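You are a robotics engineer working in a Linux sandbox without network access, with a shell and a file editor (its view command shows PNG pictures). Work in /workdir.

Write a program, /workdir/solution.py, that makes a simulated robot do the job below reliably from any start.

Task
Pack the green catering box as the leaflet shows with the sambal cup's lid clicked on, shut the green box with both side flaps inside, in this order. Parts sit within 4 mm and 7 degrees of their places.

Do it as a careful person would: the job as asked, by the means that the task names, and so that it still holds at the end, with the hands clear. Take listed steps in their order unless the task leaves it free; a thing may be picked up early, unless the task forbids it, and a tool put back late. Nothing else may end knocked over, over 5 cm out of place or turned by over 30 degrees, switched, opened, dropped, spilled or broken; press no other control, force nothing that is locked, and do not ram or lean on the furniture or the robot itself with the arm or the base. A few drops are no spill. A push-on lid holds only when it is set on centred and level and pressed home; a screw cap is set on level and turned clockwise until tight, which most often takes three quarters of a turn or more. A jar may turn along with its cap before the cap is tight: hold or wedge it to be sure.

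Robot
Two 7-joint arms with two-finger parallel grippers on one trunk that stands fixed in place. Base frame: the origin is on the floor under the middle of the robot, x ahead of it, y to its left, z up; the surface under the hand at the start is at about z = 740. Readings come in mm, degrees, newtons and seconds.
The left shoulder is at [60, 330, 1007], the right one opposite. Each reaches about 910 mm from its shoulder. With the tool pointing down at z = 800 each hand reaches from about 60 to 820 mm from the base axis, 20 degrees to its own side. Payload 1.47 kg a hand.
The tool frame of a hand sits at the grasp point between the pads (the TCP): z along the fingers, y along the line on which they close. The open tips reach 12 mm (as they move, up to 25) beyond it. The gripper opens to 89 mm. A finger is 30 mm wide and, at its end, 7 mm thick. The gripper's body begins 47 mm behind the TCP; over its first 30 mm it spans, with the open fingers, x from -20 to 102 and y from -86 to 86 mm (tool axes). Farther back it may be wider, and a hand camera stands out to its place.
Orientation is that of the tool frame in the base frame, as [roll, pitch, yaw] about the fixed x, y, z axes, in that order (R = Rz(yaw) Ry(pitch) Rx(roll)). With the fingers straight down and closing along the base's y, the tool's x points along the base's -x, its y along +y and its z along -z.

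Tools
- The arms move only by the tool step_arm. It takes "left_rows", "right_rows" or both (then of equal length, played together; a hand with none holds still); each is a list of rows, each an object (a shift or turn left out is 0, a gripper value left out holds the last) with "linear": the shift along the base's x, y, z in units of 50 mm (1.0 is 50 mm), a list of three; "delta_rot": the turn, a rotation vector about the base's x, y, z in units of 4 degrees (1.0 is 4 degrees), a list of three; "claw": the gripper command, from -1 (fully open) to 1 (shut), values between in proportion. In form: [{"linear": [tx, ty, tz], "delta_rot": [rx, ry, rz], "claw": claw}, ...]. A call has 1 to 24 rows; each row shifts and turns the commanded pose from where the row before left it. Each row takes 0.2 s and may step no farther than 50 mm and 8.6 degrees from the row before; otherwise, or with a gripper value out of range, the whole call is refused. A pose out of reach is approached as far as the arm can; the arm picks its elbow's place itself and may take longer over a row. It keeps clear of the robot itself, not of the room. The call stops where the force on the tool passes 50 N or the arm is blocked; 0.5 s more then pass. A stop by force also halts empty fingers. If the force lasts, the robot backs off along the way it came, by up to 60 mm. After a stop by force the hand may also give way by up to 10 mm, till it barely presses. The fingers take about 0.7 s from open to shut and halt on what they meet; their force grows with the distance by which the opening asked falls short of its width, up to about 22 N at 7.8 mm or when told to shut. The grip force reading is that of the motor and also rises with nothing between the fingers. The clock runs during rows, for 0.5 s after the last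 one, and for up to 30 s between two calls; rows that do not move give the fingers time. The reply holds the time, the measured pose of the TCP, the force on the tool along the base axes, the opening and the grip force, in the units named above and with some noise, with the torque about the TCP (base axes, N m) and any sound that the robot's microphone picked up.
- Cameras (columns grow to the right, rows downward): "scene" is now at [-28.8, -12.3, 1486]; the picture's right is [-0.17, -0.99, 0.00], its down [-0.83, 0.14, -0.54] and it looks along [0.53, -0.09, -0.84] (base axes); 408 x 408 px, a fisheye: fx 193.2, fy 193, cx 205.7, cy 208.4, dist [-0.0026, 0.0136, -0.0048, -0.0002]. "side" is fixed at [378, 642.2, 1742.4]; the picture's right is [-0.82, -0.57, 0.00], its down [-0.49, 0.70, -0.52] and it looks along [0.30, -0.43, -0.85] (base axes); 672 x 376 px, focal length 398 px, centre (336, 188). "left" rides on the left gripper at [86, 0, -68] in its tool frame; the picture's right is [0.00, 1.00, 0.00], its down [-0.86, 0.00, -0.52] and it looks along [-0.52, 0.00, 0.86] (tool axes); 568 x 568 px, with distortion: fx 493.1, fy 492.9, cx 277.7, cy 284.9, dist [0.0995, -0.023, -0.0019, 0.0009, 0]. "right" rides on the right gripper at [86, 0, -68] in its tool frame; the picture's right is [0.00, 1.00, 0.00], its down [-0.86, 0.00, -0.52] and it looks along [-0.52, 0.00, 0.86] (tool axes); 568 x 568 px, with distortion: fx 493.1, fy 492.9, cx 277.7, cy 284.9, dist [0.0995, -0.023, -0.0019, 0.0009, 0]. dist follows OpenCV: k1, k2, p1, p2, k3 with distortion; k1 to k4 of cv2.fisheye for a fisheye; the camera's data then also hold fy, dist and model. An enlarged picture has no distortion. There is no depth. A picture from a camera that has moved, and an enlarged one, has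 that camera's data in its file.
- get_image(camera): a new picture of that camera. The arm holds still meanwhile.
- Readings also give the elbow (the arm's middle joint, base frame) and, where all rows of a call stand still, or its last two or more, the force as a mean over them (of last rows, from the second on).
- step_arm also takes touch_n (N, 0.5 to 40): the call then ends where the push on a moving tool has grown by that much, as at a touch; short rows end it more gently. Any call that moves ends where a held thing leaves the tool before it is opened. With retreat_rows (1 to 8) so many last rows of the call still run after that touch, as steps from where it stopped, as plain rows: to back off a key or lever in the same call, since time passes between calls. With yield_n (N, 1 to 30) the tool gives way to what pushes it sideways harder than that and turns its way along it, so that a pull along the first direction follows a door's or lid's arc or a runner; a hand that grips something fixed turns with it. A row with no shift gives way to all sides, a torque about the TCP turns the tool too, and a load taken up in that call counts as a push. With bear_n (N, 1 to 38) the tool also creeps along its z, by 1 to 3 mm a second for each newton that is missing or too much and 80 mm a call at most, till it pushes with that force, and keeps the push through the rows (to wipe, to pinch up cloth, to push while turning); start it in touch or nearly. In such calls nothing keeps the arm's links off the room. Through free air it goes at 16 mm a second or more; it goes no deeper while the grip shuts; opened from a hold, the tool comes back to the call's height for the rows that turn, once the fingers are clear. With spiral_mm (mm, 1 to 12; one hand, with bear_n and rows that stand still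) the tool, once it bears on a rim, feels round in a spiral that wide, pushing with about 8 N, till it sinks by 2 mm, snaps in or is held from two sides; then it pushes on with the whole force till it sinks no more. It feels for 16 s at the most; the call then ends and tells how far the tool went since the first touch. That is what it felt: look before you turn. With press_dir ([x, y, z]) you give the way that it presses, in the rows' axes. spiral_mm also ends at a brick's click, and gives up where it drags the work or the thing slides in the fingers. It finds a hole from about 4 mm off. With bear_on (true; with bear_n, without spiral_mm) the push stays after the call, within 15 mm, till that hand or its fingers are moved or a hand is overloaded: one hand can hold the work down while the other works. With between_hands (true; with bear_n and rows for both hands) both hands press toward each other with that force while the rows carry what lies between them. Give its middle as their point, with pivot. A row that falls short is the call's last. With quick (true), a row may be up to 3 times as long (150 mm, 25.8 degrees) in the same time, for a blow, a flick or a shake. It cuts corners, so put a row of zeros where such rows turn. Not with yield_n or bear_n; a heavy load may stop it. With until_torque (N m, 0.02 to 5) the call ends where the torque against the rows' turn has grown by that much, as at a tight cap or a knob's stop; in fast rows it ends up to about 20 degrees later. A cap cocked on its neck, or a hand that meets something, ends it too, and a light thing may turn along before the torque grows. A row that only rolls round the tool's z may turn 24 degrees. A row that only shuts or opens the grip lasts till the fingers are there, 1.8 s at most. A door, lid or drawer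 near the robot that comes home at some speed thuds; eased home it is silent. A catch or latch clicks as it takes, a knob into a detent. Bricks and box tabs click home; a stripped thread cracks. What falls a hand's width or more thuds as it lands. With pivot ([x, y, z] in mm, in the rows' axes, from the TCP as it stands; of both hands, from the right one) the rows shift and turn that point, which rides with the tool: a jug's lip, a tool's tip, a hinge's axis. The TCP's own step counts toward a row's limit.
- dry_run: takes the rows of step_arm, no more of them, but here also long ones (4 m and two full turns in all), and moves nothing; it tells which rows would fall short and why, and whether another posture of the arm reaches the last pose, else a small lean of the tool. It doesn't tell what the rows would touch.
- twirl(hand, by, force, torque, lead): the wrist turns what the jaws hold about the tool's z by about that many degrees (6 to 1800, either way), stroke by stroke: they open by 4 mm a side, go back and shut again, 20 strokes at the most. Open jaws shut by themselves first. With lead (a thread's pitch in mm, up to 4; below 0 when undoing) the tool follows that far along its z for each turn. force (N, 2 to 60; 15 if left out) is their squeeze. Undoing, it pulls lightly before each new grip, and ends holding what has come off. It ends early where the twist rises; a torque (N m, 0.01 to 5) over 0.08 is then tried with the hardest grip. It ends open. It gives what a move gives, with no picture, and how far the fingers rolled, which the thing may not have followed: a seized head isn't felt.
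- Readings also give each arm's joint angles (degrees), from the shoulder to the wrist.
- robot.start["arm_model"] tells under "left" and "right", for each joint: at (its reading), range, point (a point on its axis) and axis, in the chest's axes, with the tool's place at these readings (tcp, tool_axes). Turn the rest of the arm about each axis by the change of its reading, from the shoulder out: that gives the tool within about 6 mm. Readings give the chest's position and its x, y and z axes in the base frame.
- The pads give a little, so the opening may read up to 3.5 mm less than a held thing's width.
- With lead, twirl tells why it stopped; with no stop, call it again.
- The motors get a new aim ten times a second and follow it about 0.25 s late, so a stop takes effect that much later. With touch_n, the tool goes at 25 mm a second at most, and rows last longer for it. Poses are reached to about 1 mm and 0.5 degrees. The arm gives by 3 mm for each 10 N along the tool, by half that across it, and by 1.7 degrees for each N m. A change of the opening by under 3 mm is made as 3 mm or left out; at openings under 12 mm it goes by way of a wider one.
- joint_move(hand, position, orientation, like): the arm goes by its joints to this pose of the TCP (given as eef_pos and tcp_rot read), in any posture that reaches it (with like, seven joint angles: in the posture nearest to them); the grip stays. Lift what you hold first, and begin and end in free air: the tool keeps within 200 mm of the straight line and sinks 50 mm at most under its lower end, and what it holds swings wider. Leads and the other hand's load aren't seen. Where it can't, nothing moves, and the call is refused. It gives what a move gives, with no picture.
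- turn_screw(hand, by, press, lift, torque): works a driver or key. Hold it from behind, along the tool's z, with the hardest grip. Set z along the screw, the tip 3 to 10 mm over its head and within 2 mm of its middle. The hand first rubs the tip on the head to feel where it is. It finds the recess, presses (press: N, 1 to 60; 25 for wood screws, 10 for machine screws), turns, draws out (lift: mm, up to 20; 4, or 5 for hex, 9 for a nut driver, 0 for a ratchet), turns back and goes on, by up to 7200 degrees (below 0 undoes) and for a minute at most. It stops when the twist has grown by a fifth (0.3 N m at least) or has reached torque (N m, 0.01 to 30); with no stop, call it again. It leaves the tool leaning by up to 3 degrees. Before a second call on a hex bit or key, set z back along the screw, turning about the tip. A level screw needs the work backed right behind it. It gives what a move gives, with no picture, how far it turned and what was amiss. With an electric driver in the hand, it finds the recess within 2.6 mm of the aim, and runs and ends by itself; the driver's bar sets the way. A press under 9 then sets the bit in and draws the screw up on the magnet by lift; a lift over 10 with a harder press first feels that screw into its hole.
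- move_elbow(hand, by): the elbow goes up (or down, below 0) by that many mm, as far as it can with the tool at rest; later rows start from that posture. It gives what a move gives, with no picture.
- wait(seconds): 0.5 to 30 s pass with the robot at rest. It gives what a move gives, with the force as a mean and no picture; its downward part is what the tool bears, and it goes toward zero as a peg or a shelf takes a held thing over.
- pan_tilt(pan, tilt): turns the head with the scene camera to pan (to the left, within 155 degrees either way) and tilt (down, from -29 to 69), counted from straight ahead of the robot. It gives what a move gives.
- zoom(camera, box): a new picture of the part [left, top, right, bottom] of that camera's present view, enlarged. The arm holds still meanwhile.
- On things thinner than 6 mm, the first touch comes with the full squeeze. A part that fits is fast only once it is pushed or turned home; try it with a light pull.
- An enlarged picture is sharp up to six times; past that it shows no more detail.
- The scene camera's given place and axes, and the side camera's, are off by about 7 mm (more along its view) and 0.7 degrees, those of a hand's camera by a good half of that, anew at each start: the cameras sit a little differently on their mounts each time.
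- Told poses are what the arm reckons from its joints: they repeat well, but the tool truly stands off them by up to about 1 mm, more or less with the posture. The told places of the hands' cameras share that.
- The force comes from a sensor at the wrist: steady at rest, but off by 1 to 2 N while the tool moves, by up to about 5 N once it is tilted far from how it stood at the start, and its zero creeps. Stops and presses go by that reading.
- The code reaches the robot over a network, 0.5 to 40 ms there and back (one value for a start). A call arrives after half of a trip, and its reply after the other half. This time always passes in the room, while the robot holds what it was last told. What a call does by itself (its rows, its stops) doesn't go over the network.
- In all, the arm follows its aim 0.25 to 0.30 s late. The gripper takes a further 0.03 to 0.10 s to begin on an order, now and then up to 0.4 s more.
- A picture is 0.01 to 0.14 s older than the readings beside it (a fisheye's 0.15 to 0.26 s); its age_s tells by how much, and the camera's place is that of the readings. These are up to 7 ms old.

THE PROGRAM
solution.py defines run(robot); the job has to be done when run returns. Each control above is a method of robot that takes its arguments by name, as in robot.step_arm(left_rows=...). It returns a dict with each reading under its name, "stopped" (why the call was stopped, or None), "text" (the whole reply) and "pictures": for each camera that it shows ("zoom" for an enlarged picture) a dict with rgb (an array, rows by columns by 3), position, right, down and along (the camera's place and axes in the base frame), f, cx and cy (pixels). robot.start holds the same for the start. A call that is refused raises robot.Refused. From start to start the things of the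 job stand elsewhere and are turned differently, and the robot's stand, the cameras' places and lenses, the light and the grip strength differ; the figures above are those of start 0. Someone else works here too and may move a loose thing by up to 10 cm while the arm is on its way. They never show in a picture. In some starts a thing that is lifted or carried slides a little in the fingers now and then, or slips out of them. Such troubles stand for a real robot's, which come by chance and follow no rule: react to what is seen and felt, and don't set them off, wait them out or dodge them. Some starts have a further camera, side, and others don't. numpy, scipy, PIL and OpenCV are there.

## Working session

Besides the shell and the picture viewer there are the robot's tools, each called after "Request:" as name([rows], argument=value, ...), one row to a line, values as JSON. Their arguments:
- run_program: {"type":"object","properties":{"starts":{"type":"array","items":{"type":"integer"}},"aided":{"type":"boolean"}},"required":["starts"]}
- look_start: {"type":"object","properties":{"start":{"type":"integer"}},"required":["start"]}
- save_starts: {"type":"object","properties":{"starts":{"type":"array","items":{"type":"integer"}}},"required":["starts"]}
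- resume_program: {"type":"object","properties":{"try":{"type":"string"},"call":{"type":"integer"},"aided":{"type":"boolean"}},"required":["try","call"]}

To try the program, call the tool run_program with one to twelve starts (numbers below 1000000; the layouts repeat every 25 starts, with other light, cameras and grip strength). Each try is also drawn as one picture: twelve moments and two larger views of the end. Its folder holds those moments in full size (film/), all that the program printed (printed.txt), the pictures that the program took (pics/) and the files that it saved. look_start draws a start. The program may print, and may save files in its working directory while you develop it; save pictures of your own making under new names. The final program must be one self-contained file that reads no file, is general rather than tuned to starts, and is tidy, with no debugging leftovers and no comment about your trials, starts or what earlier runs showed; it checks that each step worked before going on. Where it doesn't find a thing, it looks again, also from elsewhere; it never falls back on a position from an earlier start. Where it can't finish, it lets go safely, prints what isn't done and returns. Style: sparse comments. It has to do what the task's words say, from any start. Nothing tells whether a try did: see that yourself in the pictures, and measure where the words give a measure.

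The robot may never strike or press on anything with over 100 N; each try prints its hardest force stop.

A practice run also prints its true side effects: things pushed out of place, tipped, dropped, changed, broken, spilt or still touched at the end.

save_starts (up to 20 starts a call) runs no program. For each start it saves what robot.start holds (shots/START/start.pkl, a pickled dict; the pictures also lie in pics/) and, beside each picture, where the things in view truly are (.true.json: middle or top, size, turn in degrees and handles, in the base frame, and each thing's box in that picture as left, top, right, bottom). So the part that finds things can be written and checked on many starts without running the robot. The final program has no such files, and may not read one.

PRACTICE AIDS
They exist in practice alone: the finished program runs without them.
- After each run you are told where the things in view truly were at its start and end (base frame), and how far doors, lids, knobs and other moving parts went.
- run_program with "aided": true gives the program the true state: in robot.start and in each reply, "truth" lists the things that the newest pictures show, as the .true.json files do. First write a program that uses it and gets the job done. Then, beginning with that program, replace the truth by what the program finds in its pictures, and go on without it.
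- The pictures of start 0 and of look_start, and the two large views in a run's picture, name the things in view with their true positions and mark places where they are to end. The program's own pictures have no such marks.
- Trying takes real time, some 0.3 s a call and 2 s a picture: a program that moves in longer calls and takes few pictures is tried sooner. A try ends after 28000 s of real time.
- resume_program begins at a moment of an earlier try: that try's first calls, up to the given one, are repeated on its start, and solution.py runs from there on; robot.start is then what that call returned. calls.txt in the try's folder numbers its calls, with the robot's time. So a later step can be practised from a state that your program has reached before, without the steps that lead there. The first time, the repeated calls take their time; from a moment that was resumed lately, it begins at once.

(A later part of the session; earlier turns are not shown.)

```bash
cd /workdir && wc -l src/*.py dev/wrap.py && cat src/g_job.py
```

```text
  170 src/a_geom.py
  149 src/b_arm.py
  175 src/c_things.py
  239 src/d_sight.py
  154 src/e_eyes.py
  171 src/f_plan.py
  485 src/g_job.py
  125 dev/wrap.py
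 1668 total


# ---------------------------------------------------------------- the job

SEEN = 0.5
TRIES = 6
SLIPPED = 'left the tool'


class Job:
    def __init__(self, robot):
        self.rig, self.scene = Rig(robot), Scene()
        self.arms, self.eyes = self.rig.arms, Eyes(self.rig, self.scene)
        self.overview, self.lost = [], []

    # ------------------------------------------------------------ getting about

    def obstacles(self, arm):
        return self.scene.obstacles() + carried(arm.other.pose, hand_blocks(OPEN) + arm.other.burden)

    def follow(self, paths, **options):
        """Plays the arms' paths. Where a load is said to have slipped but is still there, it goes on."""
        while True:
            stopped = self.rig.play({arm: np.array([arm.pose, *poses]) for arm, poses in paths.items()}, **options)
            if not stopped or SLIPPED not in stopped:
                return stopped
            for arm in paths:
                self.check_load(arm)
            row = self.rig.rows_played
            paths = {arm: poses[min(row, len(poses) - 1):] for arm, poses in paths.items()}

    def step(self, arm, *stops, step=40.0, **options):
        self.unhindered(self.follow({arm: arm.path([arm.pose, *stops], step)[1:]}, **options))

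    def unhindered(self, stopped):
        if stopped:
            raise Trouble(stopped)

    def settle(self, arm, goal):
        for _ in range(3):
            if apart(arm.pose, goal) > 0.3:
                self.step(arm, goal)

    def swing(self, arm, goal):
        for _ in range(2):
            self.unhindered(arm.swing(goal))
            if abs(arm.read('joint angles')[2]) < 25 or not can_swing(arm, goal, self.obstacles(arm)):
                break

    def travel(self, arm, *goals, alone=True):
        """Goes to the first of the goals that can be reached: with a load low and level, without one by the joints."""
        if alone:
            self.park(arm.other)
        obstacles, body = self.obstacles(arm), hand_blocks(arm.width) + arm.burden
        for (margin, spare), goal in itertools.product(((10, 0), (4, -4)), np.array(goals)[arm.solve(goals)[1]][:4]):
            if not arm.load and can_swing(arm, goal, obstacles):
                return self.swing(arm, goal)
            stops = route(arm, arm.pose, goal, body, obstacles, self.scene.at.get('box', shift(450)), margin, spare)
            if stops and arm.load:
                return self.step(arm, *stops, step=28)
            while stops:
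                k = next((k for k in reversed(range(len(stops))) if can_swing(arm, stops[k], obstacles)), None)
                self.step(arm, stops[0]) if k is None else self.swing(arm, stops[k])
                stops = stops[(k or 0) + 1:]
            if stops is not None:
                return None
        raise Trouble(f'the {arm.name} hand has no free way')

    def park(self, arm):
        if apart(arm.pose, arm.rest) > 20:
            self.travel(arm, arm.rest, alone=False)

    def back_off(self, arm):
        height = TABLE + HOVER + 45 - arm.pose[2, 3]
        if height > 5:
            self.step(arm, raised(arm.pose, height), step=20)

    def creep(self, arm, depth, idle, done, steps=25):
        """Goes down by depth a step, or up, without dragging sideways, until done(force) holds."""
        start = arm.pose
        for _ in range(steps):
            force = arm.force - idle
            if done(force[2]):
                return True
            self.step(arm, shift(*0.1 * force[:2], arm.pose[2, 3] - start[2, 3] - depth) @ start)
        return False

    # ------------------------------------------------------------ looking

    def middle(self, name):
        return middle(name, self.scene.at[name])

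    def look(self, arm, point, distance=300, slant=0, turn=0):
        """A picture of a point from about that side."""
        tries = itertools.product((0, 50, 110), (0, 8, -8, 16, 26), (0, 25, -25, 50, -50, 80, -80))
        poses = np.array([viewpoint(point, distance + d, arm.azimuth(point) + turn + t, slant + s)
                          for d, s, t in sorted(tries, key=lambda k: k[0] / 4 + 2 * abs(k[1]) + abs(k[2]) / 3)])
        obstacles = self.scene.obstacles()
        poses = [pose for pose in poses[arm.solve(poses, SPARE)[1]] if clearance(carried(pose, hand_blocks(OPEN)), obstacles, 40) > 30]
        if not poses:
            raise Trouble(f'the {arm.name} camera cannot get there')
        self.travel(arm, *poses)
        if arm.width < OPEN - 5:
            arm.grip(OPEN)
        return self.eyes.snap(arm)

    def survey(self):
        left, right = self.arms
        views = self.overview = []
        stations = [(arm, viewpoint([x, arm.side * y, TABLE], 500, 0, slant))
                    for x, y, slant in ((420, 250, 0), (590, 280, 12), (690, 280, 3)) for arm in self.arms]
        for arm, pose in stations + [(left, viewpoint([450, 0, TABLE], 500, -30)), (right, viewpoint([720, 0, TABLE], 480, 25, 5))]:
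            if len(views) >= len(stations):
                self.swing(arm.other, arm.other.rest)
            self.swing(arm, pose)
            views.append(self.eyes.snap(arm))
        self.eyes.balance(views)
        self.eyes.calibrate(views[:4], {})
        for _ in range(2):
            for name in THINGS:
                if name not in self.scene.at:
                    self.accept(name, self.eyes.search(name, views), 0.6)
            self.eyes.calibrate(views[:4], {name: views for name in self.scene.at if name != 'rice'})
        for name in THINGS:
            if name not in self.scene.at:
                self.hunt(name, np.array([560, 0, TABLE]))
        self.scene.dishes = [block((-72, 72), (-72, 72), (-4, 8), self.scene.at[name]) for name in FOODS]
        self.rig.wall = min(NEAREST_WALL, *(pose[1, 3] - 110 for pose in self.scene.at.values()))

    def free_arm(self, point):
        """The empty hand that is best placed to look at a point."""
        return min(self.arms, key=lambda arm: 1e4 * bool(arm.load) - arm.side * point[1] + 0.15 * norm(arm.pose[:3, 3] - point))

    def hunt(self, name, around):
        """Looks for a thing from ever more places, beginning at around."""
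        spots = [np.array([x, y, TABLE]) for x in (400, 570, 740) for y in range(-450, 451, 180)]
        spots.sort(key=lambda spot: norm(spot - around))
        views = []
        for spot, slant in [(around, 25), (around, 0)] + list(zip(spots, itertools.cycle((0, 25))))[:3]:
            try:
                views.append(self.look(self.free_arm(spot), [*spot[:2], TABLE], 420, slant))
            except Trouble:
                continue
            if len(views) > 1 and self.accept(name, self.eyes.search(name, views), 0.6):
                return
        raise Trouble(f'the {name} was not found')

    def accept(self, name, fit, enough=SEEN):
        if fit.agreement > enough:
            self.scene.move(name, fit.pose)
            self.lost = [other for other in self.lost if other != name]
            if name == 'box':
                self.scene.hinges += fit.hinges
        return fit.agreement > enough

    def update(self, name, views, spread=UPRIGHT):
        """Corrects the belief about a thing; False if the views do not show it there."""
        return self.accept(name, self.eyes.fit(name, views, self.scene.at[name], spread))

    def register(self, view):
        """Brings the box and all that is in it into line with the liner as a near view shows it."""
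        at = self.scene.at
        fit = self.eyes.fit('liner', [view], at['liner'], NEARBY)
        if fit.agreement > 0.4:
            self.scene.move('box', fit.pose @ inv(at['liner']) @ at['box'])
        return fit.agreement > 0.4

    def look_into_box(self):
        point = self.middle('box') - (20, 0, 0)
        arm = min(self.arms, key=lambda arm: 1e4 * bool(arm.load) + norm(arm.pose[:3, 3] - point))
        return [self.look(arm, point, 280, slant, turn * arm.side) for slant, turn in ((20, -25), (0, 30))]

    def inspect(self):
        """Takes stock of the box and of what is in it."""
        views = self.look_into_box()
        if not self.update('box', views):
            self.hunt('box', self.middle('box'))
            views = self.look_into_box()
            self.update('box', views)
        for name in self.scene.contents():
            if name != 'cup' or not self.scene.clicked:
                if not self.update(name, views, UPRIGHT if name in ('liner', 'cup') else ANY_LEVEL) and name not in self.lost:
                    self.lost.append(name)

    # ------------------------------------------------------------ handling

    def check_load(self, arm, view=None):
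        """Makes sure that what a hand should hold is still in it."""
        if not arm.load:
            return
        name, pose = arm.load.name, arm.pose @ arm.load.pose
        if name in FOODS:
            view = view or self.eyes.snap(arm)
            held = self.eyes.fit(name, [view], view.tool @ arm.load.pose, BETWEEN_PADS, axes=view.tool).agreement > 0.25
        else:
            held = arm.width > (GRIP[name].width + GRIP[name].squeeze) / 2
        if not held:
            arm.load = None
            self.scene.move(name, raised(level(pose), TABLE - pose[2, 3]))
            if self.scene.inside(name) and apart(self.scene.at[name], self.scene.target(name)) < 35:
                self.scene.move(name, self.scene.target(name))
            self.lost.append(name)
            raise Trouble(f'the {name} slipped out of the fingers')

    def take(self, name, way):
        """Grips a thing where it lies."""
        arm, grip, hold, at = way.arm, GRIP[name], way.turn @ way.grasp, self.scene.at
        inside, before = self.scene.inside(name), at[name]

        def see(views, spread=UPRIGHT):
            if inside and len(views) == 1:
                self.register(views[0])
            if not self.update(name, views, spread) or apart(before, at[name]) > 10:
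                self.lost.append(name)
                raise Trouble(f'the {name} is not where it was')

        views = []
        if not inside:
            views.append(self.look(arm, self.middle(name), 400 if name == 'box' else 300, 25 if tilt_of(hold) < 165 else 0))
            see(views)
        arm.grip(way.opening)
        self.travel(arm, hover(at[name], hold))
        see([self.eyes.snap(arm)] + views * (name == 'box'))
        goal = at[name] @ hold
        self.step(arm, raised(goal, 45))
        self.step(arm, goal, step=10, touch_n=5)
        self.settle(arm, goal)
        view = self.eyes.snap(arm)
        if name not in ('box', 'liner') and self.eyes.fit(name, [view], at[name], NEARBY).agreement < 0.25:
            self.lost.append(name)
            raise Trouble(f'the {name} is not where it was')
        arm.grip(grip.squeeze)
        self.rig.call('wait', seconds=0.5)
        if abs(arm.width - grip.width) > 3 or name not in FOODS and arm.width < (grip.width + grip.squeeze) / 2:
            arm.grip(way.opening)
            self.lost.append(name)
            raise Trouble(f'the {name} is not between the fingers')
        origin = at.pop(name) @ way.turn
        arm.load = Load(name, inv(arm.pose) @ origin, self.scene.shape(name), origin)

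    def box_stands(self, watcher):
        """Whether the resting hand sees the box where it is believed to be."""
        view = self.eyes.snap(watcher)
        fit = self.eyes.fit('box', [view], self.scene.at['box'])
        return fit.agreement > SEEN and apart(fit.pose, self.scene.at['box']) < 8

    def aim(self, arm, spot):
        """The tool's pose for letting go of the load: in its place, or else at a spot on the table."""
        name = arm.load.name
        return (self.scene.target(name) @ GRIP[name].drop if spot is None else raised(spot, 1)) @ inv(arm.load.pose)

    def sight(self, arm, spot):
        """Looks past the load at its place."""
        view, name = self.eyes.snap(arm), arm.load.name
        self.check_load(arm, view)
        if spot is None and (name == 'liner' or not self.register(view)) and not self.box_stands(arm.other):
            self.lost.append('box')
            raise Trouble('the box is not where it was')
        return view

    def bring(self, arm, spot):
        """Lifts the load and carries it to just above its goal."""
        name, grasp = arm.load.name, inv(arm.load.pose)
        self.step(arm, hover(arm.pose @ arm.load.pose, grasp), step=20)
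        self.check_load(arm)
        above = hover(self.aim(arm, spot) @ arm.load.pose, grasp)
        capping = name == 'cap' and spot is None
        aside = [shift(*(-d * unit(above[:3, 0] * (1, 1, 0)))) @ above for d in (40, 25)]
        self.travel(arm, *aside * (capping and tilt_of(above) < 165), above)
        view = self.sight(arm, spot)
        if capping and not self.update('cup', [view], NEARBY):
            self.lost.append('cup')
            raise Trouble('the cup is not where it was')
        low = raised(self.aim(arm, spot), 20)
        self.step(arm, hover(low @ arm.load.pose, grasp), low, step=20)
        if name != 'liner' and spot is None:
            self.sight(arm, spot)
        self.settle(arm, raised(self.aim(arm, spot), 20))

    def put(self, arm, spot=None):
        """Sets the load down in its place, or else at a spot on the table, and lets go."""
        name, grip, goal = arm.load.name, GRIP[arm.load.name], self.aim(arm, spot)
        if name == 'cap' and spot is None and not self.scene.clicked:
            self.click(arm, goal)
        else:
            stopped = self.follow({arm: arm.path([arm.pose, goal], 10)[1:]}, touch_n=5)
            if arm.pose[2, 3] - goal[2, 3] > (8 if spot is None else 20):
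                self.unhindered(stopped)
        self.scene.move(name, self.scene.target(name) if spot is None else spot)
        arm.grip(grip.release if spot is None else grip.approach)
        arm.load = None
        self.step(arm, arm.pose @ shift(z=-12), raised(arm.pose @ shift(z=-12), HOVER - 12), step=20)

    def click(self, arm, goal):
        """Feels for the cup's rim with the cap, finds where the cap drops over it, and presses it home."""
        self.step(arm, raised(goal, 12) @ shift(5))
        idle = arm.force
        if not self.creep(arm, 1, idle, lambda force: force > 1.5, 12):
            raise Trouble('the cap does not meet the cup')
        rim = arm.pose[2, 3]
        for x, y, _ in np.vstack([(0, 0, 0), ring(1.7, 0, 7)[[0, 3, 4, 1, 6, 2, 5]], ring(3.3, 0, 11)]):
            over = shift(*rz(yaw_of(goal))[:2, :2] @ (x, y), rim + 1.5 - goal[2, 3]) @ goal
            self.step(arm, raised(arm.pose, 4 * (arm.force[2] - idle[2] > 1)), over)
            self.settle(arm, over)
            self.step(arm, raised(over, -4))
            if arm.pose[2, 3] < rim - 1.5 and arm.force[2] - idle[2] < 2:
                break
        else:
            raise Trouble('the cap does not go over the rim')
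        self.rig.heard = ''
        self.creep(arm, 1.5, idle, lambda force: force > 34 or 'snap' in self.rig.heard)
        self.creep(arm, -2, idle, lambda force: force < 2.5)
        if 'snap' not in self.rig.heard:
            raise Trouble('the cap does not click')
        self.scene.move('cup', shift(*(arm.pose @ arm.load.pose - self.scene.at['cup'])[:2, 3]) @ self.scene.at['cup'])
        self.scene.clicked = True

    def plan(self, name, goal):
        return best_transfer(self.arms, self.scene, name, goal) or best_transfer(self.arms, self.scene, name, goal, 3)

    def carry(self, name, spot=None):
        goal = self.scene.target(name) if spot is None else spot
        way = self.plan(name, goal)
        if not way:
            self.set_aside(name, goal)
            way = self.plan(name, goal)
        if not way:
            raise Trouble(f'the {name} is out of reach')
        self.take(name, way)
        self.bring(way.arm, spot)
        self.put(way.arm, spot)

    def set_aside(self, name, goal=None, reserved=()):
        """Puts a thing on a free spot, from where it can go to its goal."""
        for spot in side_spots(self.scene, name, reserved)[:60]:
            if best_transfer(self.arms, self.scene, name, spot) and (
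                    goal is None or best_transfer(self.arms, self.scene.after(name, spot), name, goal)):
                return self.carry(name, spot)
        raise Trouble(f'the {name} is out of reach')

    def nudge(self, name):
        """Takes a thing that is nearly in its place, and shifts it there."""
        ways = transfers(self.arms, self.scene, name, self.scene.target(name), 1)
        if ways:
            self.take(name, ways[0])
            self.settle(ways[0].arm, raised(self.aim(ways[0].arm, None), 1.5))
            self.put(ways[0].arm)
        return bool(ways)

    def insist(self, action):
        """Repeats an action until it works, taking stock anew after each mishap."""
        for attempt in range(TRIES):
            try:
                if attempt:
                    self.recover()
                return action()
            except Trouble as trouble:
                if attempt == TRIES - 1:
                    raise
                print(f'Trying again: {trouble}')

    def recover(self):
        for arm in self.arms:
            self.back_off(arm)
        for arm in self.arms:
            if arm.load:
                origin = arm.load.origin
                self.bring(arm, origin)
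                self.put(arm, origin)
        if 'box' not in self.lost or self.scene.contents():
            self.inspect()
        for name in THINGS:
            if name in self.lost:
                self.hunt(name, self.middle(name))

    # ------------------------------------------------------------ the steps

    def set_box(self):
        """Stands the box where both hands can shut it."""
        choices = []
        for spot, in_way in itertools.islice(box_spots(self.arms, self.scene), 5):
            if spot is self.scene.at['box'] or transfers(self.arms, self.scene, 'box', spot, enough=1) or in_way:
                hard = 0 if in_way else hard_things(self.arms, self.scene, spot)
                choices.append((hard + 1.5 * len(in_way), len(choices), spot, in_way))
                if not hard:
                    break
        if not choices:
            raise Trouble('there is no room for the box')
        spot, in_way = min(choices)[2:]
        stays = spot is self.scene.at['box']
        for name in in_way:
            self.set_aside(name, reserved=box_room(spot))
        if not stays:
            self.carry('box', spot)

    def measure_box(self):
        """Looks at the box from all round with both hands, which also tells better how their cameras sit."""
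        first = self.free_arm(self.middle('box'))
        views = [self.look(arm, self.middle('box'), 380, 0, turn) for arm in (first, first.other) for turn in (-70, 0, 70)]
        if not self.update('box', views):
            self.lost.append('box')
            raise Trouble('the box is not where it was set down')
        still = [name for name in ('liner', 'cap', 'cup', 'tofu', 'drumstick')
                 if self.eyes.fit(name, self.overview, self.scene.at[name], NEARBY).agreement > SEEN]
        self.eyes.calibrate(views + self.overview[:4], {'box': views, **{name: self.overview for name in still}})

    def pack(self, name):
        """Puts a thing in its place, and sees that it sits well there."""
        if not self.scene.packed(name):
            self.carry(name)
            self.inspect()
        for _ in range(3):
            if self.lost or not self.scene.packed(name):
                raise Trouble(f'the {(self.lost + [name])[0]} is not in its place')
            if (self.scene.error(name) < ((1.3, 1.2) if name == 'liner' else (2.4, 4.5))).all() or not self.nudge(name):
                break
            self.inspect()

    def fold_flap(self, arm):
        """Straddles a flap with the fingers and turns it in."""
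        side, scene = -arm.side, self.scene
        arm.grip(25)
        self.travel(arm, scene.at['box'] @ fork(side, scene.hinges[0], scene.hinges[1 + (side > 0)], 25, 70), alone=False)
        self.eyes.snap(arm)
        box, lid, fold = scene.at['box'], scene.hinges[0], scene.hinges[1 + (side > 0)]
        self.step(arm, box @ fork(side, lid, fold, 25), step=20, touch_n=4)
        arm.grip(3.5)
        self.unhindered(self.follow({arm: [box @ fork(side, lid, f) for f in np.linspace(fold, FOLDED, 15)]}))
        scene.hinges[1 + (side > 0)] = FOLDED

    def tuck_in(self):
        """Folds both flaps and lowers the lid until they are inside the box."""
        for arm in self.arms:
            self.fold_flap(arm)
        box, lid, right = self.scene.at['box'], self.scene.hinges[0], self.rig.right
        idle = right.force[2]
        right.grip(0)
        if right.width < 0.3:
            raise Trouble('the flap is not between the fingers')
        sunk, lower = 0.0, 1.5
        for angles in np.linspace(lid, HALF_SHUT, 16).reshape(4, 4):  # the pinching hand keeps the box down on the table
            self.unhindered(self.follow({arm: [raised(box, -(sunk + lower) * (arm is right)) @ fork(-arm.side, a, FOLDED)
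                                               for a in angles] for arm in self.arms}))
            sunk = (box @ fork(1, angles[-1], FOLDED))[2, 3] - right.pose[2, 3]
            lower = np.clip((3 + idle - right.force[2]) / 3, -1.5, 1.5)
        for arm in self.arms:
            arm.grip(14)
        self.scene.hinges[:] = HALF_SHUT, 92, 92
        self.unhindered(self.follow({arm: [box @ fork(-arm.side, HALF_SHUT, FOLDED, 14, d) for d in (15, 30, 50, 70, 85)]
                                     + [box @ fork(-arm.side, a, FOLDED, 14, 85) for a in np.linspace(HALF_SHUT, 85, 8)]
                                     for arm in self.arms}))
        for arm in self.arms:
            self.park(arm)

    def press_lid(self):
        arm, box = self.rig.right, self.scene.at['box']
        arm.grip(0)
        way = [box @ shift(*apply(lid_frame(a), (0, -125, 0))) @ pinch((0, 15.5, 0), 90, 0, 0) for a in np.linspace(70, 2, 18)]
        self.travel(arm, way[0])
        idle = arm.force
        self.unhindered(self.follow({arm: way[1:]}))
        self.creep(arm, 1.5, idle, lambda force: force > 3, 8)
        self.scene.hinges[:] = 0, 97, 97
        self.back_off(arm)

    def shut(self):
        self.tuck_in()
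        self.update('box', self.look_into_box())
        self.press_lid()
        self.update('box', self.look_into_box())


def run(robot):
    job = Job(robot)
    try:
        job.survey()
        job.insist(job.set_box)
        job.insist(job.measure_box)
        for name in ORDER:
            job.insist(lambda: job.pack(name))
        job.shut()
        for arm in job.arms:
            job.park(arm)
    except Trouble as trouble:
        print('Not done:', trouble)
```

```bash
cd /workdir && cat dev.sh mk.sh && cat dev/wrap.py
```

```text
#!/bin/bash
cd /workdir; cat src/*.py dev/wrap.py "$@" > solution.py; python3 -m py_compile solution.py
#!/bin/bash
cd /workdir; cat "$@" > solution.py; python3 -m py_compile solution.py


# ================= dev only
import pickle, time as _time, traceback
np.set_printoptions(precision=1, suppress=True, linewidth=200)
SHORT={'green catering box':'box','divided liner':'liner','paper rice parcel':'rice','fried drumstick':'drumstick','sambal cup':'cup','sambal cup lid':'cap','fried tofu':'tofu','fried tempeh':'tempeh','baby cucumber':'cucumber'}
TR={}; LOG=open('log.txt','w'); SHOTS=[]; J=[None]; NC=[0]; CTX=[]
def log(*a): print(f"[{NC[0]} {J[0].rig.state['time']:.0f}]",*a,file=LOG,flush=True)
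def tpose(n):
    t=TR[n]; return shift(*t['centre'][:2],t['centre'][2]-t['size'][2]/2)@rz(t['yaw'])
def terr(n,P):
    if n not in TR or P is None: return ''
    T=tpose(n); per=360 if n in('box','liner','drumstick') else 180
    d=apply(P,(0,0,TR[n]['size'][2]/2))-TR[n]['centre']; d=d@level(P)[:3,:3]
    return f"err {d} "+('' if n in ROUND else f"{(yaw_of(P)-yaw_of(T)+per/2)%per-per/2:.1f}")
KNOWN={'stopped','text','time','chest position','chest axes','head pan, tilt','truth','arm_model','pictures'}|{h+'_'+k for h in('left','right') for k in('eef_pos','tcp_rot','contact_force','mean force','ft_torque','grip_width','finger_force','joint angles','elbow')}|{'taken'}|{h+" joints allow a turn about the tool's z of" for h in('left','right')}; SAID=set()
def joints(): return ' '.join(a.name[0]+str(a.read('joint angles').round().astype(int).tolist()).replace(' ','') for a in J[0].arms)
_call=Rig.call
def call(self,tool,**k):
    r=_call(self,tool,**k); NC[0]+=1
    for t in r.get('truth') or []: TR[SHORT.get(t['name'],t['name'])]=t
    if r.get('stopped'): log('STOP',tool,r['stopped'][:200],joints())
    extra=set(r)-KNOWN
    lines=[l for l in r['text'].split('\n') if l and l.split(':')[0] not in KNOWN and not l.startswith('stopped')]
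    for l in lines:
        key=''.join(c for c in l if not c.isdigit())[:40]
        if key not in SAID or 'sound' in l or 'hear' in l: SAID.add(key); log('TEXT',tool,l[:260])
    return r
Rig.call=call
_snap=Eyes.snap
def snap(self,arm):
    v=_snap(self,arm); v.index=len(SHOTS)
    pic=dict(v.picture); pic['rgb']=cv2.imencode('.png',np.asarray(pic['rgb']))[1]
    SHOTS.append(dict(hand=arm.name,pic=pic,width=arm.width,truth=dict(TR),at=dict(self.scene.at),load=arm.load and tuple(arm.load[:2]),near=v.near,hinges=self.scene.hinges.copy(),ctx=list(CTX),call=NC[0],mount=arm.mount,grey=arm.grey,packed=self.scene.contents()))
    if arm.load and arm.load.name in TR: log('  held',v.index,terr(arm.load.name,v.tool@arm.load.pose),'tilt',TR[arm.load.name].get('tilt'),arm.width,arm.read('finger_force'),'J3',arm.read('joint angles')[2])
    return v
Eyes.snap=snap
_fit=Eyes.fit
def fit(self,name,views,guess,*a,**k):
    f=_fit(self,name,views,guess,*a,**k)
    if not CTX or CTX[-1]!='search': log('  fit',name,[v.index for v in views],f'{f.agreement:.2f} moved {apart(f.pose,guess):.1f}',terr(name,f.pose),self.scene.hinges+f.hinges if name=='box' else '')
    return f
Eyes.fit=fit
def traced(cls,fn,after=None,quiet=False):
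    f=getattr(cls,fn)
    def g(self,*a,**k):
        CTX.append(fn); t=_time.process_time()
        if not quiet: log(fn,*[x if isinstance(x,str) else x.name for x in a if isinstance(x,(str,Arm))])
        try: r=f(self,*a,**k)
        except Trouble as e: log('TROUBLE in',fn,e); raise
        finally: CTX.pop()
        if after: after(self,r,*a)
        return r
    setattr(cls,fn,g)
traced(Eyes,'search',lambda s,r,n,v:log('  search',n,len(v),f'{r[0]:.2f}',terr(n,r.pose)),True)
traced(Eyes,'calibrate',lambda s,r,*a:log('  mounts',*[np.r_[(inv(m.told_mount)@m.mount)[:3,3],10*turn_between(m.told_mount,m.mount)] for m in s.rig.arms],terr('box',s.scene.at.get('box'))))
def desc(G): return f"{round(bearing(G[:3,1])+90)%360}/{np.degrees(np.arcsin(G[2,0])):.0f}"
traced(Job,'take',lambda s,r,n,w:log('  took',w.arm.name,desc(w.grasp),f'cost {w.cost:.0f} width {w.arm.width} force {w.arm.read("finger_force")}'))
for fn in ('bring','put','hunt','set_aside','set_box','shut','inspect','nudge','click','recover','tuck_in','press_lid'): traced(Job,fn)
def result(n):
    if n not in TR or 'box' not in TR: return '?'
    B=tpose('box'); want=Scene(); want.at['box']=B; want.at['liner']=want.target('liner'); want.at['cup']=want.target('cup'); W=want.target(n); per=360 if n in('liner','drumstick') else 180
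    return f"{n[:4]}{apply(inv(W),TR[n]['centre'])-(0,0,TR[n]['size'][2]/2)}"+('' if n in ROUND else f"{(TR[n]['yaw']-yaw_of(B)+per/2)%per-per/2:.0f}")
def packed(s,r,n):
    log('  RESULT',result(n),'believed',s.scene.error(n),joints()); pickle.dump(dict(wall=s.rig.wall,at=s.scene.at,trodden=s.scene.trodden,hinges=s.scene.hinges,clicked=s.scene.clicked,dishes=s.scene.dishes,mounts=[(a.mount,a.told_mount,a.grey) for a in s.arms],start=START),open(f'state_{NC[0]}.pkl','wb'))
traced(Job,'pack',packed)
_grip=Arm.grip
def peek(arm,tag):
    n=arm.load.name; J[0].eyes.snap(arm)
    if n in TR and n!='box': log('  '+tag,result(n),'tilt',TR[n]['tilt'],'box',TR['box']['centre'],TR['box']['yaw'],result('liner'),'lid',TR.get('box lid',{}).get('now'),'hand',arm.name[0],desc(inv(arm.load.pose)))
def grip(self,w):
    let=self.load and TR and CTX and CTX[-1]=='put'
    if let: peek(self,'BEFORE')
    r=_grip(self,w)
    if let: J[0].rig.call('wait',seconds=0.5); peek(self,'AFTER')
    if w<55 and w!=GRIP['box'].approach and w not in(18,44,40) and CTX and CTX[-1] in ('take',): log('  grip',w,self.width,self.read('finger_force'))
    return r
Arm.grip=grip
_creep=Job.creep
def creep(self,arm,depth,idle,done,*a):
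    z=arm.pose[:3,3]; n=NC[0]; r=_creep(self,arm,depth,idle,done,*a); log('  creep',depth,r,NC[0]-n,arm.pose[:3,3]-z,arm.force-idle,self.rig.heard[-30:]); return r
Job.creep=creep
_check=Job.check_load
def check_load(self,arm,view=None):
    if not arm.load: return
    n=arm.load.name; P=arm.pose@arm.load.pose; O=arm.load.origin
    try: return _check(self,arm,view)
    except Trouble:
        J[0].rig.call('wait',seconds=1); J[0].rig.call('get_image',camera='scene'); J[0].eyes.snap(arm); t=TR.get(n,{})
        log('  SLIP',n,CTX,'from',O[:3,3],'at',P[:3,3],'lies',t.get('centre'),t.get('yaw'),'tilt',t.get('tilt'),t.get('foot_top_z'),'box',self.scene.at.get('box',np.eye(4))[:2,3]); raise
Job.check_load=check_load
_swing=Arm.swing
def swing(self,pose):
    q=self.read('joint angles'); like=self.solve(pose)[0][0]; r=_swing(self,pose)
    if np.abs(self.read('joint angles')-like).max()>25: log('  POSTURE',self.name,q.round(),'like',like.round(),'got',self.read('joint angles').round(),pose[:3,3].round())
    return r
Arm.swing=swing
_travel=Job.travel
def travel(self,arm,*goals,**k):
    try: return _travel(self,arm,*goals,**k)
    except Trouble as e:
        if 'no free way' in str(e):
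            log('  NOWAY',arm.name,arm.pose[:3,3],joints(),goals[0][:3,3],len(goals)); pickle.dump(dict(scene=vars(self.scene),state={k:v for k,v in self.rig.state.items() if k!='pictures'},arm=arm.name,goals=goals,wall=self.rig.wall,load=arm.load and tuple(arm.load)),open(f'noway_{NC[0]}.pkl','wb'))
        raise
Job.travel=travel
_insist=Job.insist
def insist(self,action):
    try: return _insist(self,action)
    except Trouble as e:
        n=(self.lost+[None])[0]
        if n in(None,'box','liner','cup') or any(a.load for a in self.arms): raise
        print('SKIP',n,e); self.scene.at.pop(n,None); self.lost=[]
Job.insist=insist
_init=Job.__init__
def init(self,robot): _init(self,robot); J[0]=self
Job.__init__=init
_run=run
def run(robot):
    global START
    START={k:v for k,v in robot.start.items() if k!='pictures'}; START['pictures']={h:robot.start['pictures'][h] for h in ('left','right') if h in robot.start.get('pictures',{})}
    t=_time.process_time()
    try: _run(robot)
    except Exception: log(traceback.format_exc()); print(traceback.format_exc()[-300:])
    pickle.dump(dict(shots=SHOTS,start=START),open('shots.pkl','wb'))
    print(f"t={J[0].rig.state['time']:.0f} cpu={_time.process_time()-t:.0f}",*([result(n) for n in ORDER] if TR else []))
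```

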